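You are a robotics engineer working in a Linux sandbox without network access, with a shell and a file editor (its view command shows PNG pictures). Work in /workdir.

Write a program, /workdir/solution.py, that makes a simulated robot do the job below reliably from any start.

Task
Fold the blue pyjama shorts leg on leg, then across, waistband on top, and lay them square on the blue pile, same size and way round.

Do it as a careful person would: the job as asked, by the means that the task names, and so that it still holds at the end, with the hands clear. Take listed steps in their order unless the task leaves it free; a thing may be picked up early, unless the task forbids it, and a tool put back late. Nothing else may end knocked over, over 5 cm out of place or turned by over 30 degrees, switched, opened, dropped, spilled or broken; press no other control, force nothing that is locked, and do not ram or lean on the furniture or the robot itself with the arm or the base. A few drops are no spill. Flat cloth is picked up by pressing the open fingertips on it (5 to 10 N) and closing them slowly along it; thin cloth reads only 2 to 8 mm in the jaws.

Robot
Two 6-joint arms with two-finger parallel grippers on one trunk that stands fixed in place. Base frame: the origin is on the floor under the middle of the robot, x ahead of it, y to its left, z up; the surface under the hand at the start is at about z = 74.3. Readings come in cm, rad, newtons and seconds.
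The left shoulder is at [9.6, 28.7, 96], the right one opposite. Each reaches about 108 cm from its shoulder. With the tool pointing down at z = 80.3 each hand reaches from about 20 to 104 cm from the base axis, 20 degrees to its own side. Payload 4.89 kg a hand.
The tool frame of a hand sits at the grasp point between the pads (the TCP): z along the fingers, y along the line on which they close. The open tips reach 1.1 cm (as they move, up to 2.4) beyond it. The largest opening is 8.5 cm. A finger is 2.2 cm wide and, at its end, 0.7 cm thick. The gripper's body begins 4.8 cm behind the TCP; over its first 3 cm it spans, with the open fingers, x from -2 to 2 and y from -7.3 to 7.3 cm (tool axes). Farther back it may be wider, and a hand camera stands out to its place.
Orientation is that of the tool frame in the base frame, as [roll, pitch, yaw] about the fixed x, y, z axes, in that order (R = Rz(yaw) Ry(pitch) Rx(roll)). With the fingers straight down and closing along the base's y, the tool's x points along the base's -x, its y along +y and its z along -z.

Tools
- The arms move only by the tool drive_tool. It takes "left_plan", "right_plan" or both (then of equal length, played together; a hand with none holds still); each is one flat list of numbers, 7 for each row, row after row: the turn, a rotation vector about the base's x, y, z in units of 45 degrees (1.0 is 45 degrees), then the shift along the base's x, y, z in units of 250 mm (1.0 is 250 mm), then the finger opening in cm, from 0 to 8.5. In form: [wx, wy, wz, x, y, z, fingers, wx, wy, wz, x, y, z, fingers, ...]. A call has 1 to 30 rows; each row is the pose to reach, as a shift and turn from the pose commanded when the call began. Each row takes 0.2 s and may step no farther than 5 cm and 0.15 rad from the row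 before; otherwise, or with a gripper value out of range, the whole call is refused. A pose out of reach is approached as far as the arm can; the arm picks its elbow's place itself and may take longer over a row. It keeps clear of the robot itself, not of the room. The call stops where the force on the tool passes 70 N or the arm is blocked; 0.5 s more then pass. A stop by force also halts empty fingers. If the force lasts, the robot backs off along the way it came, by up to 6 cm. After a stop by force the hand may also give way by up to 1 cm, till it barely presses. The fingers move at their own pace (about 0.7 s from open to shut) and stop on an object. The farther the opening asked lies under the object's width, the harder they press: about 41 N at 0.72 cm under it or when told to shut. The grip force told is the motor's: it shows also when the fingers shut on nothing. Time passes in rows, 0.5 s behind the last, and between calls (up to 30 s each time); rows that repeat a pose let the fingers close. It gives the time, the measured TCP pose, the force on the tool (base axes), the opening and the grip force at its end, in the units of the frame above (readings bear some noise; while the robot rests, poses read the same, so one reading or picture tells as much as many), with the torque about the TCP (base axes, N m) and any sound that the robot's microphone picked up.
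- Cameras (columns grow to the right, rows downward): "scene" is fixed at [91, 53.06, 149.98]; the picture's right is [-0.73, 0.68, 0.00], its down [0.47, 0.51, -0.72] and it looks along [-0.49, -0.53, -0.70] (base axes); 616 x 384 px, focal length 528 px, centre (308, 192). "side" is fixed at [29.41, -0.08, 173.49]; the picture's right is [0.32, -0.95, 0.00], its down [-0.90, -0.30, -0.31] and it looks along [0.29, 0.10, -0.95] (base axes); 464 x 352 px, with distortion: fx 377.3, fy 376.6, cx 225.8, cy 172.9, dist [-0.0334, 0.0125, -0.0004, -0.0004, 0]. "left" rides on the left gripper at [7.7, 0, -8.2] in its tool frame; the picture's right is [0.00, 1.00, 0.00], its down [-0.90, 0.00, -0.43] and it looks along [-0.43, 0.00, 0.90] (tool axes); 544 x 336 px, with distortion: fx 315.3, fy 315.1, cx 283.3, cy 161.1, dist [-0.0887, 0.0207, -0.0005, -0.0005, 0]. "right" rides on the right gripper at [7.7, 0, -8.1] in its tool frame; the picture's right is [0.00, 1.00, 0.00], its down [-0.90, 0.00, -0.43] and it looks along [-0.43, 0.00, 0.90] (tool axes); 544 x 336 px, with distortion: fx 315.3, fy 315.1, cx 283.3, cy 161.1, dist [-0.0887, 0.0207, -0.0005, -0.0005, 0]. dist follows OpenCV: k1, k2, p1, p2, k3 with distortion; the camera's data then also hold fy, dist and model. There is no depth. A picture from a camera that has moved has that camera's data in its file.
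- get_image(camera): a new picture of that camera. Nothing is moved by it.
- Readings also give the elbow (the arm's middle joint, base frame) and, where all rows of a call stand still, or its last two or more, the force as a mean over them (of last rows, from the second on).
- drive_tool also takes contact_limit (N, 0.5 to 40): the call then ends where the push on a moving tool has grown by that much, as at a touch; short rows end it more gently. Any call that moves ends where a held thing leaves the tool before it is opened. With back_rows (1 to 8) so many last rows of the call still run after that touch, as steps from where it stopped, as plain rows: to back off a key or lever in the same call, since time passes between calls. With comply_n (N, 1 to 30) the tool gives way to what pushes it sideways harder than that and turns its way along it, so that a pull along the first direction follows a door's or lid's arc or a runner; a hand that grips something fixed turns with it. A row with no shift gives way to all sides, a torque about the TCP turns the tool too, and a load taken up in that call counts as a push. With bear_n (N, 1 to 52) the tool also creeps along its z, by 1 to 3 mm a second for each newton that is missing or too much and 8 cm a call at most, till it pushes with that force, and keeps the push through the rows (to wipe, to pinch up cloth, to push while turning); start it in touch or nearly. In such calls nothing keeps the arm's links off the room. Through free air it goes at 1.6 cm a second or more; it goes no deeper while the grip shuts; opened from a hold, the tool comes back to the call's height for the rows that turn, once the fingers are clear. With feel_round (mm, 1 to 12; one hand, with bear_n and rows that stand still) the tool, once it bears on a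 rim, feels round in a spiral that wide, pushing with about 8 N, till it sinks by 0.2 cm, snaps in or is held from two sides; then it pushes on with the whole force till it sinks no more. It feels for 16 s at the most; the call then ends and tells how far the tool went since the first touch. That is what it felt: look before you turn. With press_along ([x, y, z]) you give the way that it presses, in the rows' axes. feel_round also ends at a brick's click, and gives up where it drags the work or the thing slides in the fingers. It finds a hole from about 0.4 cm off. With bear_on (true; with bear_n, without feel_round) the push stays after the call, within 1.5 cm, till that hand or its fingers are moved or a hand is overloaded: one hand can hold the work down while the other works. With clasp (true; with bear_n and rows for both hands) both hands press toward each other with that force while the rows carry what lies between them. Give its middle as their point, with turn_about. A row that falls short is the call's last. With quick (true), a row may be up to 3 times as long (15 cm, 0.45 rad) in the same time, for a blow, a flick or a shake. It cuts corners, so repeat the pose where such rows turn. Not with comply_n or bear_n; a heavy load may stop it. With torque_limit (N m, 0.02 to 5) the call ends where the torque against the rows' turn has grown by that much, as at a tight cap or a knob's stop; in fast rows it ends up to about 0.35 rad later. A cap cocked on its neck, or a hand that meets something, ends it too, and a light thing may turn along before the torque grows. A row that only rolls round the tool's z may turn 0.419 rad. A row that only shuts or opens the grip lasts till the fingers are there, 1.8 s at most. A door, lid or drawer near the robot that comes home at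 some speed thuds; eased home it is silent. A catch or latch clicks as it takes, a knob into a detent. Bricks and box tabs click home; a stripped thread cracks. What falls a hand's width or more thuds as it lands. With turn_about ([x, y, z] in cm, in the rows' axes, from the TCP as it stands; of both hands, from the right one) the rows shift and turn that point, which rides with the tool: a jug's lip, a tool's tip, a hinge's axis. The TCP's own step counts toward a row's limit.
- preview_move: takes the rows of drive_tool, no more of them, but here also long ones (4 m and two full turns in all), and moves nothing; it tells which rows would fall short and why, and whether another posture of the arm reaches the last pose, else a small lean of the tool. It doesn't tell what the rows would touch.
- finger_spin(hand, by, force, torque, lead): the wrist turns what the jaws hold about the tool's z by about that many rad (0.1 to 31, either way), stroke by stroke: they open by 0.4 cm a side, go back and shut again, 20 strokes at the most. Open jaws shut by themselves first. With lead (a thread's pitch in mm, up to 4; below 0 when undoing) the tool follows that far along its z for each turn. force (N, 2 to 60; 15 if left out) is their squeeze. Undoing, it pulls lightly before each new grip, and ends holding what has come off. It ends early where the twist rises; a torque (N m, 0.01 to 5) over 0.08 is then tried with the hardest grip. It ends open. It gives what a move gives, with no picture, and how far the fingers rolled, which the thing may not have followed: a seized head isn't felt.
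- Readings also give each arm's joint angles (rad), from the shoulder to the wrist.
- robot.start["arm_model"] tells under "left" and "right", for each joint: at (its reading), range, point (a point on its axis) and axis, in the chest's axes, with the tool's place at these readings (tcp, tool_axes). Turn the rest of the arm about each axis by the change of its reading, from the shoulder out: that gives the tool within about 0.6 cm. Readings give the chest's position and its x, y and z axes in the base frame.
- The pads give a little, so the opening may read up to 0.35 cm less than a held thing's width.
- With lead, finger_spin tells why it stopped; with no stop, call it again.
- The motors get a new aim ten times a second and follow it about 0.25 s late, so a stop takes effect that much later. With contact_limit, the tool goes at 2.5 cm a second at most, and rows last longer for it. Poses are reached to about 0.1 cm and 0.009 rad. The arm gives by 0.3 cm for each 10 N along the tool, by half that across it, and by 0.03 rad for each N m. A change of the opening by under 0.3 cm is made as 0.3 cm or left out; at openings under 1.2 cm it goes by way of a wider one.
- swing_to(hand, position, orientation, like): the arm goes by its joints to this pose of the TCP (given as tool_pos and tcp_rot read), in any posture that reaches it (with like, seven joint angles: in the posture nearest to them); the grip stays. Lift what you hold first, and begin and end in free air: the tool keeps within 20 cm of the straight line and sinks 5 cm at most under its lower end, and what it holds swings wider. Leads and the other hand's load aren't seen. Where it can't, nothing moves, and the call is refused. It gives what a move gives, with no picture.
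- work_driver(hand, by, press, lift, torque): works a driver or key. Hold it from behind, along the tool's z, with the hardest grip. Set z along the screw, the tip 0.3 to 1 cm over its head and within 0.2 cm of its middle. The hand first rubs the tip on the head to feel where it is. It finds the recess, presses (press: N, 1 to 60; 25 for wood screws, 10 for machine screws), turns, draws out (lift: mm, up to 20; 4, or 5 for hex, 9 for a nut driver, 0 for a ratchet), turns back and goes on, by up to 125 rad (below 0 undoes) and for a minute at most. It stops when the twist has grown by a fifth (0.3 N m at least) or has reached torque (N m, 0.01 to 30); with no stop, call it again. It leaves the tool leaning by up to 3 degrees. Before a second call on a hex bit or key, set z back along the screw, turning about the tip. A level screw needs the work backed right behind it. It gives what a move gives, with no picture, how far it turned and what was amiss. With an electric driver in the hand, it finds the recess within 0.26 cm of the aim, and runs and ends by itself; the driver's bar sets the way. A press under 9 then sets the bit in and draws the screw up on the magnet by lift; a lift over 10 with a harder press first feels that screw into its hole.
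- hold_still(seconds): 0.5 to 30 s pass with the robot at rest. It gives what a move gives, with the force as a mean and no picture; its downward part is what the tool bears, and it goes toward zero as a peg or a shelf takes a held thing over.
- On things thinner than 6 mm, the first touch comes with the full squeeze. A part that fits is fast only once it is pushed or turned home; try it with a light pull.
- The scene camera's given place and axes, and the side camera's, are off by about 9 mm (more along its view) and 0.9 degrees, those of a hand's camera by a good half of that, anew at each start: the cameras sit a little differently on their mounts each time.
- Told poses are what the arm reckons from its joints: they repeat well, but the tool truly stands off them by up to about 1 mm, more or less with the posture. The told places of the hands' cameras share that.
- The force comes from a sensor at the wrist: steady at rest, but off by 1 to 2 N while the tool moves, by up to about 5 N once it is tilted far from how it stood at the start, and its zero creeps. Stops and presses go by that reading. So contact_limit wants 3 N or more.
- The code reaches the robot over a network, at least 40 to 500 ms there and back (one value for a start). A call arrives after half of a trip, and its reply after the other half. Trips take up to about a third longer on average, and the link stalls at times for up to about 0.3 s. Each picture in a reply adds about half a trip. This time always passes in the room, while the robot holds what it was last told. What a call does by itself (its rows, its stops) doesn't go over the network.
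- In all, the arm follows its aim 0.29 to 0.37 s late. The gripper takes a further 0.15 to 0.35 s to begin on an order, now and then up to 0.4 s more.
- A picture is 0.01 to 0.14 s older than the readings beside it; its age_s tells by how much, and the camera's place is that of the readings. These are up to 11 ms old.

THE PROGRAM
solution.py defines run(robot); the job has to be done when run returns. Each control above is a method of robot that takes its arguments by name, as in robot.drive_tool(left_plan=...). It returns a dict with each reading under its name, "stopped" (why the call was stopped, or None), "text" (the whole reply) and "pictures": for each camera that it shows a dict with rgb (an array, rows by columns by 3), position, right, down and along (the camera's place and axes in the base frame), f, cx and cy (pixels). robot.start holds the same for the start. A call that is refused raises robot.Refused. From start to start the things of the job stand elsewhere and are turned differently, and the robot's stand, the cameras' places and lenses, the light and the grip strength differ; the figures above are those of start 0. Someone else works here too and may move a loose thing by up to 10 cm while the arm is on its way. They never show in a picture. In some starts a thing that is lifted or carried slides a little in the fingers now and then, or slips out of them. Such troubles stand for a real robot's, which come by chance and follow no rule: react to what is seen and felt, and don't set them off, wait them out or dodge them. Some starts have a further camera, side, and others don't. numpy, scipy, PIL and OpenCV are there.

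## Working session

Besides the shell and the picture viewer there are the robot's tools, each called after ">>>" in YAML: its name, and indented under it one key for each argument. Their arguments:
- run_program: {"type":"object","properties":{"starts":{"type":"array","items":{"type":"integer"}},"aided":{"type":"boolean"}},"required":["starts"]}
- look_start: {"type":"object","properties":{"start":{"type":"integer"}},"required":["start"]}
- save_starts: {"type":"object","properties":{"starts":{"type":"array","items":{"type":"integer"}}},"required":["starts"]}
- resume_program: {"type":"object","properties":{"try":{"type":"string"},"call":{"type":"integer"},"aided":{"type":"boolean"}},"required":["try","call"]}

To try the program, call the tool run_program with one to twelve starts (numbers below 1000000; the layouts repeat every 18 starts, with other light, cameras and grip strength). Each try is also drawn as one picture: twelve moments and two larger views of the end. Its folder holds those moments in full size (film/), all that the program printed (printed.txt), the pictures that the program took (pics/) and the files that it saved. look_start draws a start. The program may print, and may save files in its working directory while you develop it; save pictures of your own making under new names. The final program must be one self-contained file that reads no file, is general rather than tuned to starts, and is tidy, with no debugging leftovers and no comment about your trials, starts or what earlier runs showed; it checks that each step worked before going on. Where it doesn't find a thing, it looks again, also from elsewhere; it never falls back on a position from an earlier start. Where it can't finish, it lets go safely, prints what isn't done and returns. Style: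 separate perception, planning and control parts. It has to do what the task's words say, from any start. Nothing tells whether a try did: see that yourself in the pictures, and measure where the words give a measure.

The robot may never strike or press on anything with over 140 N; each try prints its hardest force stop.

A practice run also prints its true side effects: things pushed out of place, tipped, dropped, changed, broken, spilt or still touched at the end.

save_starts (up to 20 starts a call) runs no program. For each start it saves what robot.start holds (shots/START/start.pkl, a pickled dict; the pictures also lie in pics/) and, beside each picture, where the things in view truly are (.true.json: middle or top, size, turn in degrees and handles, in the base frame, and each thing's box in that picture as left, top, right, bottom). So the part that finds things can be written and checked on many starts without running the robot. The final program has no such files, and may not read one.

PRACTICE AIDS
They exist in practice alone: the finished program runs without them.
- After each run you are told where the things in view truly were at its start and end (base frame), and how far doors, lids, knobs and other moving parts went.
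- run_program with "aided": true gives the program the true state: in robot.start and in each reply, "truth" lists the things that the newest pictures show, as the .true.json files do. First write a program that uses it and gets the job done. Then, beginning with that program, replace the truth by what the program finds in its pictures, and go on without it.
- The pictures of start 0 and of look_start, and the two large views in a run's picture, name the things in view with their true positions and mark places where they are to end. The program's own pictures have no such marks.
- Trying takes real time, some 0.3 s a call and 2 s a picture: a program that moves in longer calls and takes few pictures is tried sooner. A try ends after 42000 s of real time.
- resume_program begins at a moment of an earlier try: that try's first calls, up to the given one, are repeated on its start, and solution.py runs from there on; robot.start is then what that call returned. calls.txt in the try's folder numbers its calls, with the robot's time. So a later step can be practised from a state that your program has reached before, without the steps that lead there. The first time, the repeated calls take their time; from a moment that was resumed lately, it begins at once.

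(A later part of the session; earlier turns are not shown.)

```bash
cd /workdir/dev; cat src/3_planning.py src/4_control.py
```

```text
# ======================================================================================
# Planning
# ======================================================================================

MIN_STRETCH, MAX_STRETCH, FULL_STRETCH = 17.0, 79.0, 81.9
MAX_ROLL = 168.0
PLANT_HEIGHT = 53.0
SWING_ROWS = 5


def interpolate(start, moves, step):
    """Rows of poses for each hand that takes part, through a series of moves."""
    hands = [hand for hand in HANDS if any(hand in move for move in moves)]
    rows = {hand: [start[hand]] for hand in hands}
    for move in moves:
        legs = {hand: (rows[hand][-1], move.get(hand, rows[hand][-1])) for hand in hands}
        count = 1
        for a, b in legs.values():
            turn = np.linalg.norm((b - a)[YAW:GAP])
            travel = distance(tool_frame(a)[0], tool_frame(b)[0])
            count = max(count, int(np.ceil(max(travel / step, turn / 7.5))))
        for hand, (a, b) in legs.items():
            rows[hand].extend(np.linspace(a, b, count + 1)[1:])
    return {hand: np.array(poses[1:]) for hand, poses in rows.items()}


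def eased(start, poses):
    """Rows averaged over about one swing of hanging cloth, so that they don't set it swinging."""
    padded = np.vstack([[start] * (SWING_ROWS - 1), poses, [poses[-1]] * (SWING_ROWS - 1)])
    return np.lib.stride_tricks.sliding_window_view(padded, SWING_ROWS, axis=0).mean(-1)


def within_reach(hand, wanted, limit=MAX_STRETCH):
    """The pose, with the fingers leant from or to the shoulder as far as the reach demands."""
    leans = sorted(range(-50, 81, 2), key=abs)
    options = np.tile(wanted, (len(leans), 1))
    options[:, LEAN] += np.outer(leans, unit(wanted[XY] - ARM_BASE[hand][XY]))
    stretch = Posture(hand, options).stretch
    return options[np.abs(stretch - np.clip(stretch, MIN_STRETCH + 5, limit)).argmin()]


def at_ease(hand, wanted):
    """The pose with the wrist drawn a little toward its own shoulder."""
    return within_reach(hand, pose(wanted[XY], wanted[Z], wanted[YAW],
                                   15 * unit(wanted[XY] - ARM_BASE[hand][XY]), wanted[GAP]))


def viewpoint(xy, z, yaw, tilt, lean=(0, 0)):
    """The pose that has the camera at a place, looking `tilt` ahead of straight down."""
    aimed = pose(xy, z, yaw, (tilt - 25.6) * toward(yaw) + lean, OPEN)
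    tcp, axes = tool_frame(aimed)
    aimed[TIP] += aimed[TIP] - (tcp + axes @ CAMERA)
    return aimed


def drawn_in(hand, poses, limit=MAX_STRETCH):
    """The poses, moved together toward the shoulder until all are in reach."""
    poses = np.array(poses)
    while Posture(hand, poses).stretch.max() > limit:
        poses[..., XY] += unit(ARM_BASE[hand][XY] - np.atleast_2d(poses)[0, XY])
    return poses


def plan_overview(z, apart):
    """Moves that show the cameras the table from its front edge to its far left corner."""
    return [{hand: viewpoint((46, SIDE[hand] * apart / 2), z + 63, yaw, tilt) for hand, yaw in zip(HANDS, yaws)}
            for yaws, tilt in (((38, 58), 64), ((0, 0), 38), ((0, 0), 5))]


def plan_calibration(targets, z):
    """Groups of moves; within a group each camera turns about its own eye, above its target."""
    groups = []
    for height, aims in ((38, ((-85, 25), (-85, 0), (85, 0), (85, 25))), (25, ((85, 0), (-85, 0)))):
        poses = {}
        for hand, xy in targets.items():
            out = arm_bearing(hand, xy)
            poses[hand] = drawn_in(hand, [viewpoint(xy, z + height, out + yaw, 10, lean * toward(out))
                                          for yaw, lean in aims])
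        groups.append([dict(zip(poses, both)) for both in zip(*poses.values())])
    return groups


@dataclass
class Table:
    """The room that there is to work in."""
    z: float
    front: Frame            # on the front edge, level with the left end of the pile
    depth: float
    plants: np.ndarray

    def margin(self, start, moves):
        """The least room (cm) left by a series of moves: to the reach, the other arm and the room."""
        rows = interpolate(start, [{**start, **moves[0]}, *moves[1:]], 6)
        left, right = arms = [Posture(hand, rows[hand]) for hand in HANDS]
        apart = distance(left.balls[:, :, None], right.balls[:, None]) - left.radii[:, None] - right.radii
        margins = [apart.min() - 3]
        for arm in arms:
            margins += [FULL_STRETCH - arm.stretch.max(), arm.stretch.min() - MIN_STRETCH,
                        (MAX_ROLL - np.abs(arm.roll).max()) / 5,
                        (arm.balls[..., Z] - arm.radii).min() - self.z - 0.5,
                        self.depth - 2 - (self.front.local(arm.balls[..., XY])[..., 0] + arm.radii).max()]
            if len(self.plants):
                beside = cKDTree(self.plants).query(arm.balls[..., XY])[0] - 2
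                over = arm.balls[..., Z] - self.z - PLANT_HEIGHT
                margins.append((np.hypot(beside.clip(0), over.clip(0)) - arm.radii).min())
        return min(margins)

    def choose(self, start, options):
        """The first series of moves that has room."""
        needed = min(0, self.margin(start, [start]) - 0.2)
        for moves in options:
            if self.margin(start, moves) >= needed:
                return moves
        raise Setback("the arms have no room for the next move")

    def at(self, hand, a, b, height, yaw, gap=0.0, lean=0.0):
        """A pose `a` beyond the front edge and `b` left of the pile, leant as the reach demands."""
        xy = self.front.world((a, b))
        return within_reach(hand, pose(xy, self.z + height, self.front.heading + yaw,
                                       lean * unit(xy - ARM_BASE[hand][XY]), gap))

    def aside(self, hand):
        """Where an idle hand waits."""
        return self.at(hand, *{"left": (12, 58), "right": (20, -20)}[hand], 27, 0, OPEN)

    def above(self, hand, place, height):
        """A pose from which a hand's camera looks down on a place."""
        wanted = viewpoint(place.world((-0.25 * height, 0)), self.z + height, place.heading, 22)
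        return within_reach(hand, drawn_in(hand, wanted, MAX_STRETCH + 6))


def place_workspace(table):
    """The front middle of the free room beside the pile, where both hands reach."""
    ahead = np.clip(37 - table.front.origin[0], 3, 12)
    for left in range(34, 21, -1):
        near = table.front.moved(ahead, left)
        if distance(near.world((2, 18)), ARM_BASE["right"][XY]) < 96:
            break
    return near


def plan_grasps(table, start, wanted, most_twist=75):
    """A move to hover over the wanted pinches, and the pinches, as little leant and turned as may be."""
    changes = sorted(product((0, 180), range(30, -41, -10), range(-most_twist, most_twist + 1, 15)),
                     key=lambda change: np.abs(change) @ (0.15, 1, 1.5))
    options = []
    for hand, p in wanted.items():
        yaws = [wrap(p[YAW] + flip + twist, arm_bearing(hand, p[XY])) for flip, _, twist in changes]
        poses = np.array([pose(p[XY], p[Z] + 0.02 * abs(lean), yaw, lean * toward(yaw), p[GAP])
                          for yaw, (_, lean, _) in zip(yaws, changes)])
        arm = Posture(hand, poses)
        usable = np.flatnonzero((arm.stretch < MAX_STRETCH + 1) & (np.abs(arm.roll) < MAX_ROLL - 10))
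        options.append([(rank, poses[rank]) for rank in usable[:12]])
    choices = (dict(zip(wanted, (p for _, p in ranked)))
               for ranked in sorted(product(*options), key=lambda ranked: sum(r for r, _ in ranked)))
    return table.choose(start, ([{hand: within_reach(hand, shifted(p, up=12, gap=OPEN))
                                  for hand, p in grasps.items()}, grasps] for grasps in choices))


# Ways for open fingers to leave the cloth, as steps of (outward, upward).
SLIDE_OFF = ((1.5, 0.3), (3, 1), (3.5, 4), (3, 9))
LIFT_OFF = ((2.5, 4), (8, 9))


def plan_leaving(poses, ways, path=SLIDE_OFF):
    """Moves that draw hands off the cloth, each along its bearing."""
    moves = [{hand: within_reach(hand, shifted(poses[hand], out * toward(way), up)) for hand, way in ways.items()}
             for out, up in path]
    return [*moves[:-1], {hand: at_ease(hand, p) for hand, p in moves[-1].items()}]


def plan_line(table, middle, span, height, yaw=35, lean=0):
    """Both hands level, on either side of a frame."""
    return {hand: within_reach(hand, pose(middle.world((0, SIDE[hand] * span / 2)), table.z + height,
                                          middle.heading - SIDE[hand] * yaw, lean * middle.axes[0]))
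            for hand in HANDS}


# Held by both hems, the shorts are drawn on to the table toward the robot. The hands back up
# as the insides of the legs touch down, so that these open out.
# Each entry: way drawn, height, slack between the hands.
OPEN_LAY = ((0, 52, 10), (1, 48, 10), (17, 40.5, 10), (25, 30, 9), (33, 21, 2.5), (34, 15.5, 2.5))


def plan_open_lay(table, start, taut=HEM_TO_HEM):
    return [plan_line(table, start.moved(-way), taut - slack, height, 50, max(0, height - 24))
            for way, height, slack in OPEN_LAY + V["tail"]]


def place_open_lay(table, pile):
    """Where to begin laying the shorts open: clear of pile and plants, with the hems in easy reach."""
    pile_edge = cKDTree(pile.world(trace(FOLDED, 1)))
    best = max(3, 32 - table.front.world((0, 35))[0])
    places = sorted(product(range(0, 15), range(26, 42), range(-14, 7, 4)),
                    key=lambda p: p[0] + 0.2 * abs(p[1] - 34) + 0.25 * abs(p[2] + 2))
    for short, b, turn in places:
        hems = table.front.moved(best - short, b, turn)
        start = hems.moved(57)
        low = start.world([(-way, -28) for way in range(20, 50, 3)])
        far = max(distance(start.world((0, 27 * SIDE[hand])), ARM_BASE[hand][XY]) for hand in HANDS)
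        if (pile_edge.query(low)[0].min() < 3 or far > 100
                or distance(hems.world((4, 0)), ARM_BASE["right"][XY]) > 97
                or (distance(table.plants[:, None], start.world([(0, 30), (-6, 30)])) < 2).any()):
            continue
        moves = plan_open_lay(table, start)
        if table.margin(moves[0], moves) >= 0:
            return start
    raise Setback("there is no room to lay the shorts open")


def place_joint(table, waist):
    """Where the hems are to meet: on the centre line if may be, but on the table and in reach."""
    for turn in range(0, 15, 2):
        line = waist.moved(0, 0, turn)
        joint = line.moved(max(-LENGTH, 1.5 - table.front.local(waist.origin)[0]))
        if distance(joint.world((2, 0)), ARM_BASE["right"][XY]) < 94:
            break
    return joint


def plan_joining(table, start, joint, gap):
    """Moves that bring the inner corners of the hems, one in each hand, together at a frame."""
    def hand_at(hand, ahead, apart, height, turn):
        yaw = joint.heading + 180 * round((start[hand][YAW] - joint.heading) / 180) + SIDE[hand] * turn
        return within_reach(hand, pose(joint.world((ahead, SIDE[hand] * apart)), table.z + height, yaw,
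                                       -SIDE[hand] * turn * joint.axes[1]))

    return [{hand: hand_at(hand, *stage) for hand in HANDS}
            for stage in (*V["join"], (0, gap / 2, 1.8, 35))]


# Held by their centre line, the shorts are swung to the right, then drawn on to the table to the left.
# Each entry: the line's place (ahead, left, turn), the heights of its waist end and its hem end,
# and how far the fingers trail.
HALVING = (((0, -20, 12), (35, 27), 0), ((-1, -38, 28), (25, 28), 0), ((-2, -27, 5), (19.5, 18.5), 0.3),
           ((0, -4, 0), (3, 3), 1), ((0, 0, 0), (1.2, 1.2), 1))


def plan_halving(table, grasps, span, end, lean):
    """Moves from two pinches on the centre line, that at the waist first, till the line lies along `end`."""
    waist, hem = (p[XY] for p in grasps.values())
    line = Frame((waist + hem) / 2, bearing(waist - hem))

    def hands_at(frame, heights, trail, length=span):
        half = np.sqrt(length ** 2 - np.ptp(heights) ** 2) / 2
        return {hand: within_reach(hand, pose(frame.world((way * half, 0)), table.z + height,
                                              p[YAW] + wrap(frame.heading - line.heading),
                                              (lean - trail * (lean / 2 + 30)) * frame.axes[1]))
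                for (hand, p), way, height in zip(grasps.items(), (1, -1), heights)}

    return [hands_at(line.moved(0, -4), (22, 20), 0, min(span, distance(waist, hem) - 1)),
            *(hands_at(end.moved(*place), heights, trail) for place, heights, trail in HALVING)]


def place_halving(table, grasps, span):
    """Where to lay the halved shorts, and how far to lean the fingers so that the arms pass each other."""
    waist, hem = (p[XY] for p in grasps.values())
    for turn, left, lean in product((0, 10, 20, 30, -10), (-2, -4, 2, 6), (0, 20, 40, 60)):
        foot = Frame(hem, bearing(waist - hem)).moved(0, left, turn)
        overhang = -table.front.local(foot.world([(-7, 0), (-8, -23)]))[:, 0].min()
        end = foot.moved(max(0, overhang) + span / 2)
        moves = plan_halving(table, grasps, span, end, lean)
        if table.margin(grasps, moves + plan_leaving(moves[-1], dict.fromkeys(HANDS, end.heading + 90))) >= 0:
            return end, lean
    raise Setback("there is no room to fold leg on leg")


def plan_centre_grasps(table, start, waist, hem):
    """Hover and pinches for the ends of the centre line, and where that line is to be laid."""
    heading = bearing(waist - hem)
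    for hands in (HANDS, HANDS[::-1]):
        wanted = {hand: pose(xy, table.z + 0.2, heading, gap=OPEN) for hand, xy in zip(hands, (waist, hem))}
        with suppress(Setback):
            hover, grasps = plan_grasps(table, start, wanted, most_twist=15)
            return hover, grasps, place_halving(table, grasps, LENGTH - 9)
    raise Setback("the hands do not reach both ends of the centre line")


def place_cross_fold(shorts, long_fold):
    """The middle of the line to fold across, set so that the shorts come out as wide as the pile."""
    frame = min((long_fold.moved(0, 0, -skew) for skew in np.arange(2, 8.1, 0.5)),
                key=lambda option: abs(np.ptp(option.local(shorts.edge)[:, 1]) - FOLDED_WIDTH))
    along, across = frame.local(shorts.points).T
    return frame.moved(along[np.abs(across + 8) < 1].max() - CROSS_FOLD, (across.min() + across.max()) / 2)


def plan_cross_grasps(table, start, shorts, fold):
    along, across = fold.local(shorts.points).T
    across = across[np.abs(along) < 1.5]
    ends = {"left": across.max() - 2.4, "right": across.min() + 1.8}
    return plan_grasps(table, start, {hand: pose(fold.world((0, end)), table.z + 0.4, fold.heading - 90 * SIDE[hand],
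                                                 gap=OPEN) for hand, end in ends.items()}, most_twist=15)


def plan_stacking(table, grasps, fold, pile):
    """Moves that carry the shorts by the cross fold to the pile's far edge, and moves that lay them down.

    They are laid toward the robot without dragging, which would shift the pile. Where the left arm falls
    short of the far edge, its hand keeps to the left and low, so that the cloth slants on to the pile.
    """
    edge = pile.moved(0, FOLDED_MIDDLE[1])

    def hands_at(frame, height, lean, slant=0):
        return {hand: within_reach(hand, pose(frame.world(fold.local(p[XY])),
                                              table.z + PILE_HEIGHT + height - 1.2 * SIDE[hand] * slant,
                                              p[YAW] + wrap(frame.heading - fold.heading),
                                              (lean, -7 * SIDE[hand]) @ frame.axes), FULL_STRETCH - 1.5)
                for hand, p in grasps.items()}

    def path(far, first, lean):
        slant = np.clip((1 - far) / 5, 0, 1.2)
        top, touch, rest = (edge.moved(ahead + 1.4 * share, 3.3 * share, 7 * share)
                            for ahead, share in ((far, slant), (min(0, far - 1), 0.8 * slant), (-9, 0.5 * slant)))
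        moves = [*(hands_at(fold.blend(top, share), 27, 40 * share, slant) for share in np.linspace(first, 1, 5)),
                 hands_at(top, 22.5, 40, slant), hands_at(touch, 19.5, 40, slant), hands_at(rest, 16.5, 40),
                 hands_at(edge.moved(-22.5 - slant), 3.5, lean), hands_at(edge.moved(-24 - slant), 1.6, lean)]
        return moves + plan_leaving(moves[-1], dict.fromkeys(HANDS, pile.heading + 180), V["off"])

    options = product((4, 2, *np.arange(0, -7, -0.5)), (0, 0.3), (V["lean"], 25, 10, -5))
    moves = table.choose(grasps, (path(*option) for option in options))
    return moves[:5], moves[5:10]


# ======================================================================================
# Control
# ======================================================================================

GIVE = 0.03     # cm that the arm yields for each newton along the tool
EMPTY = 0.05    # shut jaws that read less hold nothing


class Arms:
    """Drives the hands through poses, and reads their senses."""

    def __init__(self, robot):
        self.robot = robot
        self.reading = robot.start
        self.gap = {hand: OPEN for hand in HANDS}
        self.mount = {hand: np.zeros(6) for hand in HANDS}
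        self.holding = set()

    def _tool(self, hand):
        return (np.array(self.reading[f"{hand}_tool_pos"], float),
                Rotation.from_euler("xyz", self.reading[f"{hand}_tcp_rot"]).as_matrix())

    @property
    def poses(self):
        return {hand: pose_of_tool(hand, *self._tool(hand), self.gap[hand]) for hand in HANDS}

    @property
    def span(self):
        return distance(*(p[TIP] for p in self.poses.values()))

    def push(self, hand):
        return self.reading[f"{hand}_contact_force"][Z]

    def thickness(self, hand):
        return self.reading[f"{hand}_opening"]

    def look(self, hand):
        picture = self.robot.get_image(camera=hand)["pictures"][hand]
        return View(picture, hand, self.poses, self.mount[hand])

    def _drive(self, rows, **options):
        plans = {}
        for hand, poses in rows.items():
            (tcp, axes), (tcps, all_axes) = self._tool(hand), tool_frame(poses)
            turns = Rotation.from_matrix(all_axes @ axes.T).as_rotvec(degrees=True)
            plans[f"{hand}_plan"] = np.c_[turns / 45, (tcps - tcp) / 25, poses[:, GAP]].ravel().tolist()
        try:
            self.reading = self.robot.drive_tool(**plans, **options)
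        except self.robot.Refused as refusal:
            raise Setback(f"a move was refused: {refusal}") from refusal
        self.gap.update({hand: poses[-1, GAP] for hand, poses in rows.items()})

    def check_grips(self):
        for hand in sorted(self.holding):
            if self.thickness(hand) < EMPTY:
                raise Setback(f"there is no cloth in the {hand} hand")

    def move(self, *moves, step=4.5):
        """Pass through the moves (poses by hand), and make sure that the hands arrive."""
        rows = interpolate(self.poses, moves, step)
        count = len(next(iter(rows.values())))
        wide_turn = any(np.ptp(poses[:, YAW:GAP], axis=0).sum() > 165 for poses in rows.values())
        carrying = count > 1 and self.holding & set(rows)
        for part in np.array_split(np.arange(count), np.ceil(count / (20 if wide_turn else 26))):
            self._drive({hand: eased(self.poses[hand], poses[part]) if carrying else poses[part]
                         for hand, poses in rows.items()})
            self.check_grips()
            misses = np.max([distance(poses[part, TIP], self.poses[hand][TIP]) for hand, poses in rows.items()], 0)
            stop = self.reading["stopped"] or ""
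            if "left the tool" in stop:     # cloth fell from a hand that was not meant to hold it
                rest = range(part[misses.argmin()], count)
                self.move(*({hand: poses[row] for hand, poses in rows.items()} for row in rest))
                return
            if misses[-1] > 1.5:
                raise Setback(f"a hand did not arrive {stop}")

    def feel(self, move, force=3.5):
        """Move slowly until something resists."""
        self._drive({hand: poses[:30] for hand, poses in interpolate(self.poses, [move], 0.5).items()},
                    contact_limit=force)

    def press(self, targets, force, clearance):
        """Set the fingertips down near these poses and press with a force; returns the surfaces' heights."""
        self.move({hand: shifted(p, up=clearance + 3) for hand, p in targets.items()},
                  {hand: shifted(p, up=clearance) for hand, p in targets.items()}, step=3.5)
        rest = {hand: self.push(hand) for hand in targets}
        if max(rest.values()) > 12:
            raise Setback("something is in the way of the fingers")
        if clearance < 2.5:
            self.move(targets, step=0.7)
        for attempt in range(10):
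            pushes = {hand: self.push(hand) - rest[hand] for hand in targets}
            amiss = {hand: push - force for hand, push in pushes.items() if abs(push - force) > 0.3 * force}
            if not amiss:
                return {hand: self.poses[hand][Z] + GIVE * push for hand, push in pushes.items()}
            if clearance >= 2.5 and attempt % 3 == 0 and max(pushes.values()) < 1.5:
                self.feel({hand: shifted(p, up=-clearance) for hand, p in targets.items()})
            else:
                self.move({hand: shifted(self.poses[hand], up=1.2 * GIVE * excess)
                           for hand, excess in amiss.items()})
        raise Setback("the fingertips found nothing to press on")

    def pinch(self, grasps, force=6.5, clearance=2.0):
        """Press the open fingertips on the cloth and close them along it; returns the hands that missed."""
        self.press(grasps, force, clearance)
        pressed = {hand: self.poses[hand] for hand in grasps}
        rows = {hand: np.array([shifted(p, gap=gap) for gap in np.linspace(p[GAP], 1.6, 6)])
                for hand, p in pressed.items()}
        for poses in rows.values():
            poses[-1, Z] += GIVE * (force - 3)
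            poses[::2, YAW] += 0.8      # rows that only close the fingers would wait for them
        self._drive(rows)
        self.reading = self.robot.drive_tool(**{f"{hand}_plan": [0.0] * 7 for hand in grasps})
        self.gap.update(dict.fromkeys(grasps, 0.0))
        missed = [hand for hand in grasps if self.thickness(hand) < EMPTY]
        self.holding |= set(grasps) - set(missed)
        if missed:
            self.move({hand: shifted(self.poses[hand], up=4) for hand in missed})
        return missed

    def tighten(self, longest, slack):
        """Draw the hands apart until the cloth between them is taut, then ease it."""
        left, right = self.poses.values()
        way = unit(left[XY] - right[XY])

        def apart(by):
            return {hand: shifted(p, SIDE[hand] * way * by / 2) for hand, p in self.poses.items()}

        for _ in range(4):
            self.feel(apart(longest - self.span), force=3)
            self.check_grips()
            pull = -sum(SIDE[hand] * way @ self.reading[f"{hand}_contact_force"][XY] for hand in HANDS) / 2
            if pull > 1.3 or self.span > longest - 0.5:
                break
        self.move(apart(-slack))

    def release(self, ways, gap=4.0, path=SLIDE_OFF):
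        """Open the fingers a little, and draw them off the cloth along these bearings."""
        self.holding -= set(ways)
        self.move({hand: shifted(self.poses[hand], gap=gap) for hand in ways})
        self.move(*plan_leaving(self.poses, ways, path))
```

```bash
cd /workdir/dev; cat src/5_task.py; cat e8.py tail.py mk.py
```

```text
# ======================================================================================
# The job
# ======================================================================================

ROUGH_TABLE_Z = 74.3
ATTEMPTS = 7


class Job:
    def __init__(self, robot):
        self.arms = Arms(robot)
        self.table = None
        self.near = None        # front middle of the free room
        self.pile = None
        self.seen_at = None     # where the shorts were seen last

    def do(self):
        try:
            self.survey(54)
        except Setback as setback:
            print(f"Looking again, because {setback}.")
            self.survey(42)
        for attempt in range(1, ATTEMPTS + 1):
            try:
                self.pick_up()
                waist, hems = self.lay_open(self.hold_wide())
                waist, hem = self.join_legs(waist, hems)
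                shorts, long_fold = self.fold_leg_on_leg(waist, hem)
                self.fold_on_to_pile(shorts, long_fold)
                self.inspect_pile()
                return
            except Setback as setback:
                log("# !!", setback, "|")
                if attempt == ATTEMPTS:
                    raise
                print(f"Beginning again, because {setback}.")
                self.let_go()

    # ---- moving about

    def go(self, *moves, step=4.5):
        self.arms.move(*self.table.choose(self.arms.poses, [moves]), step=step)

    def travel(self, move):
        """Make a move with both hands together, or else with one after the other."""
        options = [[move]] + [[{hand: move[hand]}, move] for hand in move]
        self.arms.move(*self.table.choose(self.arms.poses, options))

    # ---- looking

    def survey(self, apart):
        """Find the table, the pile and the shorts, and calibrate the hand cameras."""
        arms, z, views = self.arms, ROUGH_TABLE_Z, []
        for move in plan_overview(z, apart):
            arms.move(move)
            views += [arms.look(hand) for hand in HANDS]
        patches = find_patches(views[2:], z + 2, (70, 0), (55, 85))[:2]
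        if len(patches) < 2:
            raise Setback("the shorts and the pile are not both in view")
        pile, heap = sorted(patches, key=lambda patch: fit_outline(FOLDED, patch)[1])
        front, depth = find_table_edges(views[2:], z, (pile.middle + heap.middle) / 2)
        front.origin = front.world((0, front.local(pile.edge)[:, 1].max()))
        self.table = table = Table(z, front, depth, find_plants(views, z, front, depth))
        self.near, self.seen_at = place_workspace(table), heap.middle

        bare = 14, front.local(heap.edge)[:, 1].max() + 16
        self.go({"left": table.at("left", *bare, 9, -45, 5)})
        table.z = arms.press({"left": table.at("left", *bare, 0, -45, 5)}, 5, clearance=3)["left"]
        self.go({"left": table.at("left", *bare, 20, -60, OPEN)})

        groups = {hand: [] for hand in HANDS}
        for moves in plan_calibration({"left": heap.middle, "right": pile.middle}, table.z):
            views = []
            for move in moves:
                self.go(move)
                views += [arms.look(hand) for hand in HANDS]
            for hand in HANDS:
                groups[hand].append([view for view in views if view.hand == hand])
        for hand in HANDS:
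            arms.mount[hand] = estimate_mount(groups[hand], table.z + PILE_HEIGHT)
        self.pile = find_pile(groups["right"][0], table.z + PILE_HEIGHT, pile.middle)
        if not self.pile:
            raise Setback("the pile's outline is not clear")

    def look_down(self, hand, xy, height):
        table = self.table
        move = {hand: table.above(hand, Frame(xy, table.front.heading), height)}
        if OTHER[hand] not in self.arms.holding:
            move[OTHER[hand]] = table.aside(OTHER[hand])
        self.travel(move)
        return self.arms.look(hand)

    def cloth_beside_pile(self, views, xy, radius):
        pile = self.pile.world(FOLDED + 2.5 * unit(FOLDED - FOLDED_MIDDLE))
        return find_patches(views, self.table.z + 0.5, xy, (radius, radius), without=pile)

    def see(self, hand, xy, height, whole=True):
        """The shorts, as one hand sees them from above a place, and from beside it if parts are hidden."""
        views = []
        for shift in ((0, 0), (14, 0), (-6, 12), (-6, -12)):
            views.append(self.look_down(hand, xy + shift, height))
            patches = self.cloth_beside_pile(views, xy, 60)
            if patches and (patches[0].whole or not whole):
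                break
        if not patches:
            raise NotInView("the shorts are not in view")
        self.seen_at = patches[0].middle
        return patches[0]

    def check_pile(self):
        """See whether the pile is still where it was."""
        middle = self.pile.world(FOLDED_MIDDLE)
        pile = find_pile([self.look_down("right", middle, 50)], self.table.z + PILE_HEIGHT, middle)
        log("# pile", pile and distance(pile.world(FOLDED), self.pile.world(FOLDED)).max().round(1))
        if pile and distance(pile.world(FOLDED), self.pile.world(FOLDED)).max() > 0.8:
            self.pile = pile

    def inspect_pile(self):
        middle = self.pile.world(FOLDED_MIDDLE)
        views = [self.look_down("right", middle + shift, 50) for shift in ((-3, 0), (10, 0))]
        patches = find_patches(views, self.table.z + PILE_HEIGHT + 1.3, middle, (40, 40))
        if not patches or not lies_square(patches[0], self.pile):
            raise Setback("the shorts do not lie square on the pile")

    # ---- taking hold and letting go

    def take(self, corners):
        """Pinch corners that lie on the table, after a second look from close by."""
        def plan():
            return plan_grasps(self.table, self.arms.poses,
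                               {hand: pose(corner.inset(inset), self.table.z + 0.15, corner.inward, gap=5)
                                for hand, corner in corners.items()})

        for inset in (2.2, 3.0, 4.0):
            self.arms.move(plan()[0])
            for hand, corner in corners.items():
                patches = self.cloth_beside_pile([self.arms.look(hand)], corner.tip, 20)
                if not patches:
                    raise Setback("the corner is not where it was")
                corners[hand] = patches[0].corner(corner.inward + 180, corner.tip)
            log("take", corners)
            corners = {hand: corners[hand] for hand in self.arms.pinch(plan()[1])}
            if not corners:
                return
        raise Setback("a corner would not be pinched")

    def take_line(self, hover, grasps, force):
        """Pinch all layers at both ends of a line to fold along; a hand that misses tries farther in."""
        middle = np.mean([p[XY] for p in grasps.values()], axis=0)
        self.arms.move(hover)
        self.arms.look("right")
        for inward in (0, 1.5, 3):
            missed = self.arms.pinch({hand: shifted(p, inward * unit(middle - p[XY]))
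                                      for hand, p in grasps.items() if hand not in self.arms.holding}, force)
            if not missed:
                self.arms.look("left"), self.arms.look("right")
                return
            self.arms.move({hand: shifted(self.arms.poses[hand], up=3, gap=OPEN) for hand in missed})
        raise Setback("the cloth would not be pinched where it is to fold")

    def let_go(self):
        """Lay whatever is still held out in the free room, and get both hands clear."""
        table, arms = self.table, self.arms
        keeper = next((hand for hand in sorted(arms.holding) if arms.thickness(hand) > EMPTY), None)
        arms.holding &= {keeper}
        idle = [hand for hand in HANDS if hand != keeper]
        arms.move({hand: shifted(arms.poses[hand], up=1, gap=max(4, arms.gap[hand])) for hand in idle})
        arms.move({hand: within_reach(hand, drawn_in(hand, shifted(p, up=max(0, table.z + 25 - p[Z])), FULL_STRETCH - 1.5))
                   for hand, p in arms.poses.items()})
        move = {hand: table.aside(hand) for hand in idle}
        if not keeper:
            self.travel(move)
            return
        a, b = table.front.local(self.near.origin)
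        self.travel({**move, keeper: table.at(keeper, a + 12, b - 8, 56, 0)})
        self.go({keeper: table.at(keeper, a + 10, b - 6, 38, 0)}, {keeper: table.at(keeper, a + 34, b - 6, 9, 0)})
        self.drop(keeper)
        self.seen_at = self.near.world((20, -6))

    def drop(self, hand):
        """Let go of what a hand holds, close above the table."""
        here = self.arms.poses[hand]
        self.go({hand: within_reach(hand, pose(here[XY], self.table.z + 7, here[YAW]))})
        self.arms.release({hand: here[YAW] + 180})

    # ---- spreading the shorts

    def find_shorts(self):
        """The shorts on the table; if they lie on the pile, they are taken off it first."""
        with suppress(NotInView):
            shorts = self.see("left", self.seen_at, 55)
            if shorts.area > 200:
                return shorts
        self.go({"left": self.table.aside("left")})
        self.take_top("right", self.pile.world([(-8, -10), (-15, -15), (-21, -8)]), PILE_HEIGHT)
        self.let_go()
        self.check_pile()
        return self.see("left", self.seen_at, 55)

    def pick_up(self):
        """Get hold of the shorts with both hands, however they lie."""
        shorts, heading = self.find_shorts(), self.near.heading
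        if shorts.area > 900 and np.ptp(self.near.local(shorts.edge)[:, 1]) > 46:
            self.take(find_outer_hems(shorts, heading))
        else:
            self.take_top("left", find_pinch_spots(shorts, heading), 0)
            self.take_lowest()

    def take_top(self, hand, spots, level):
        """Pinch the uppermost cloth at the first of these spots that gives a hold."""
        table, arms = self.table, self.arms
        for spot in spots:
            hover, grasp = plan_grasps(table, arms.poses, {hand: pose(spot, table.z + level, self.near.heading, gap=4)})
            arms.move(hover, {hand: shifted(hover[hand], up=-2, gap=4)})
            if not arms.pinch(grasp, clearance=4.5, force=4):
                return
        raise Setback("the shorts would not be pinched")

    def take_lowest(self):
        """Hang the shorts from the left hand, and take the end that trails with the right."""
        table = self.table
        a, b = table.front.local(self.near.world((12, -8)))
        self.travel({"left": table.at("left", a, b - 10, 60, 0), "right": table.at("right", a, -24, 25, 0, OPEN)})
        self.go({"left": table.at("left", a, b - 5, 42, 0)}, {"left": table.at("left", a, b + 38, 17, -30)}, step=3.5)
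        shorts = self.see("right", table.front.world((a, b)), 38, whole=False)
        self.take({"right": shorts.sharp_corner(table.front.heading - 90)})

    def hold_wide(self):
        """Change from corner to corner until the hands hold two that lie far apart; returns how far."""
        table, arms, near = self.table, self.arms, self.near
        for older in (*HANDS, *HANDS, None):
            self.go(plan_line(table, near, np.clip(arms.span - 1, 22, 54), 48))
            arms.tighten(HEM_TO_HEM + 4, 1)
            span = arms.span
            log("span", span)
            if span > HEM_TO_HEM - 7:
                return min(span + 0.5, HEM_TO_HEM)
            if older:
                self.go(plan_line(table, near, min(span, 55), 48),
                        plan_line(table, near.moved(27), min(span, 55), 20), step=4)
                self.drop(older)
                shorts = self.see(older, near.world((10, 0)), 44, whole=False)
                self.take({older: shorts.sharp_corner(near.heading + 180)})
        raise Setback("the shorts would not spread")

    def lay_open(self, taut):
        """Lay the shorts flat, waistband away from the robot; returns its frame and the inner hem corners."""
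        table, arms = self.table, self.arms
        start = place_open_lay(table, self.pile)
        moves = plan_open_lay(table, start, taut)
        arms.move(plan_line(table, start.moved(-22), 54, 53, 50, 15), moves[0])
        arms.move(*moves[1:5], step=3.5)
        arms.move(*moves[5:], step=2.5)
        arms.release({hand: start.heading + 110 * SIDE[hand] for hand in HANDS})
        shorts = self.see("left", start.world((-29, 0)), 62)
        waist = find_waistband(shorts, start.heading)
        hems = waist and find_inner_hems(shorts, waist)
        log("# open", round(shorts.area), waist and start.local(waist.origin).round(), hems and [waist.local(f.tip).round().tolist() for f in hems.values()])
        if not hems:
            raise Setback("the shorts do not lie open")
        return waist, hems

    def join_legs(self, waist, hems):
        """Lay the inner corners of the hems side by side; returns the ends of the centre line."""
        table, arms = self.table, self.arms
        self.take(hems)
        joint = place_joint(table, waist)
        arms.move(*table.choose(arms.poses, (plan_joining(table, arms.poses, joint, gap) for gap in (6, 7, 8, 9))),
                  step=3)
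        arms.release({hand: joint.heading + 90 * SIDE[hand] for hand in HANDS}, gap=3, path=LIFT_OFF)
        shorts = self.see("left", joint.world((17, 0)), 62)
        waist, hem = find_waistband(shorts, waist.heading), find_joined_hems(shorts, joint)
        log("# joined", round(shorts.area), waist and (joint.local(waist.origin).round(), round(waist.heading - joint.heading)))
        if waist is None or hem is None:
            raise Setback("the legs do not lie side by side")
        return waist.world((-4, 0)), hem + 3.7 * unit(waist.origin - hem)

    # ---- folding

    def fold_leg_on_leg(self, waist, hem):
        """Lift the shorts by their centre line, so that leg hangs against leg, and lay them over."""
        table, arms = self.table, self.arms
        hover, grasps, (end, lean) = plan_centre_grasps(table, arms.poses, waist, hem)
        log("# halving", list(grasps)[0], round(end.heading - table.front.heading), lean)
        self.take_line(hover, grasps, 10)
        arms.move(*plan_halving(table, grasps, LENGTH - 11, end, lean)[:2], step=3.5)
        arms.tighten(LENGTH - 4, 1)
        log("span", arms.span)
        moves = plan_halving(table, grasps, arms.span, end, lean)
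        arms.move(moves[2], step=3.5)
        arms.move(*moves[3:], step=3.5)
        arms.release(dict.fromkeys(HANDS, end.heading + 90), gap=3)
        self.check_pile()
        shorts = self.see("left", end.world((-10, -8)), 54)
        long_fold = find_long_fold(shorts, end.heading)
        if not long_fold:
            raise Setback("leg does not lie neatly on leg")
        return shorts, long_fold

    def fold_on_to_pile(self, shorts, long_fold):
        """Lift the shorts by the line of the cross fold, and lay them on the pile, waistband on top."""
        table, arms = self.table, self.arms
        fold = place_cross_fold(shorts, long_fold)
        hover, grasps = plan_cross_grasps(table, arms.poses, shorts, fold)
        carry, lay = plan_stacking(table, grasps, fold, self.pile)
        self.take_line(hover, grasps, V["force"])
        arms.move(*carry, step=3.5)
        log("# ahead", self.pile.local(arms.poses["left"][XY]).round(1))
        arms.move(*lay, step=3)
        arms.release(dict.fromkeys(HANDS, self.pile.heading + 180), gap=2.5, path=V["off"])
V = {}
ATTEMPTS = 5
class Enough(Exception): pass
def go(spy):
    j = spy.job = Job(spy); arms = j.arms
    k = int(np.argmin(abs(np.array(SIG) - spy.start["pictures"]["scene"]["position"][0])))
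    vs = k % 2, k // 2 % 2, (k // 4 + k) % 2, int(k % 3 == 0)
    V.update(tail=[((28, 9, 2.5), (27, 4.5, 3)), ((28, 9, 2.5), (26, 5.5, 2.5), (31, 4.5, 4))][vs[0]], join=[((8, 15, 11, 10), (1, 9, 8, 25)), ((16, 14, 14, 10), (6, 9, 12, 25), (1, 5, 7, 32))][vs[1]],
             lean=(35, 45)[vs[2]], off=(SLIDE_OFF, ((2, 3), (3, 9)))[vs[2]], force=(14, 10)[vs[3]])
    log("variant", "".join(map(str, vs)))
    force = {2: "take_lowest", 3: "fold_leg_on_leg", 6: "inspect_pile", 7: "tighten3"}.get(k); state = dict(forced=False, n=0)
    def hook(name, tag):
        old = getattr(j, name)
        def new(*a):
            spy.tag = tag; r = old(*a)
            if name == "survey": log(j.table.z, j.table.front, j.table.depth, len(j.table.plants), j.table.plants.mean(0), j.pile)
            if name == "lay_open" and state["forced"] and k in (3, 6): raise Enough
            if name == force and not state["forced"]:
                state["forced"] = True
                if name == "take_lowest": arms.holding.discard("left")
                raise Setback("FORCED")
            return r
        setattr(j, name, new)
    for name, tag in dict(survey="survey", pick_up="pick", take_lowest="lowest", hold_wide="wide", lay_open="open", join_legs="join", fold_leg_on_leg="halve", fold_on_to_pile="cross", inspect_pile="end").items(): hook(name, tag)
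    old = arms.tighten
    def tighten(*a):
        old(*a)
        if spy.tag == "halve" and force == "tighten3" and not state["forced"]: state["forced"] = True; raise Setback("FORCED")
    arms.tighten = tighten
    j.do()
    c = j.pile.moved(-13.5, -15); spy.tag = "side"
    j.travel({"right": j.table.above("right", c.moved(0, -15, 90), 30)}); arms.look("right")
    log("# top", round(spy.truth["top_z"] - j.table.z, 1), round(spy.truth["centre"][2] - j.table.z, 1))
    if k in (0, 1, 5, 8):
        for at in ((-2, -14), (-25, -20), (-25, -8)):
            hover, g = plan_grasps(j.table, arms.poses, {"right": pose(j.pile.world(at), j.table.z + 4.1, j.pile.heading, gap=6)}); arms.move(hover); arms.press(g, 8, 2)
            arms.move({"right": shifted(arms.poses["right"], up=5)})
        spy.tag = "pat"; j.look_down("right", c.origin, 50); log("# pat", round(spy.truth["top_z"] - j.table.z, 1), round(spy.truth["centre"][2] - j.table.z, 1))


# ---- dev wrapper
import pickle, time, traceback, inspect, builtins
def log(*a):
    with open("log.txt", "a") as f: builtins.print(*a, file=f)
np.set_printoptions(precision=2, suppress=True, linewidth=200)
class Spy:
    def __init__(s, robot): s.r = robot; s.start = robot.start; s.Refused = robot.Refused; s.n = 0; s.t0 = time.time(); s.truth = None; s.job = None; s.tag = ""; s.note(robot.start)
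    def where(s): return "/".join(f.function for f in inspect.stack(0)[::-1] if f.filename == inspect.stack(0)[0].filename and f.function not in ("run", "where", "_drive", "drive_tool", "get_image", "look", "go", "<module>"))
    def note(s, r):
        for t in r.get("truth") or []:
            if "lies_open" in t: s.truth = t
    def drive_tool(s, **kw):
        r = s.r.drive_tool(**kw); s.n += 1
        n = len(kw.get("left_plan", kw.get("right_plan"))) // 7
        log(f"{s.n} t={r['t']:.0f} {s.tag}:{s.where()} n={n}", *(f"| {h[0]} {np.array(r[h+'_tool_pos'])} F{np.array(r[h+'_contact_force'])} w{r[h+'_opening']} g{r[h+'_gripper_force']}" for h in HANDS if h + "_plan" in kw), "STOP " + r["stopped"][:70] if r["stopped"] else "")
        with open("text.txt", "a") as f: f.write(f"--- {s.n}\n{r['text']}\n")
        return r
    def get_image(s, camera):
        r = s.r.get_image(camera=camera); s.n += 1; s.note(r); j = s.job
        d = dict(r, where=s.where(), poses=j.arms.poses, mount=j.arms.mount.get(camera))
        pickle.dump(d, open(f"r{s.n:03d}_{camera}_{s.tag or s.where().split('/')[-1]}.pkl", "wb")); return r
    def __getattr__(s, k): s.n += 1; return getattr(s.r, k)
def run(robot):
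    spy = Spy(robot)
    try: go(spy)
    except Exception as e: log(traceback.format_exc()); builtins.print(repr(e)[:200])
    log("real", time.time() - spy.t0)
# mk.py exp.py starts... -> solution.py
import sys,glob,pickle
sig=[float(pickle.load(open(f'/workdir/shots/{s}/start.pkl','rb'))['pictures']['scene']['position'][0]) for s in sys.argv[2:]]
src=''.join(open(f).read() for f in sorted(glob.glob('/workdir/dev/src/[1-5]*.py')))
open('/workdir/solution.py','w').write(src+open('/workdir/dev/tail.py').read()+f'SIG={sig}\n'+open('/workdir/dev/'+sys.argv[1]).read())
```

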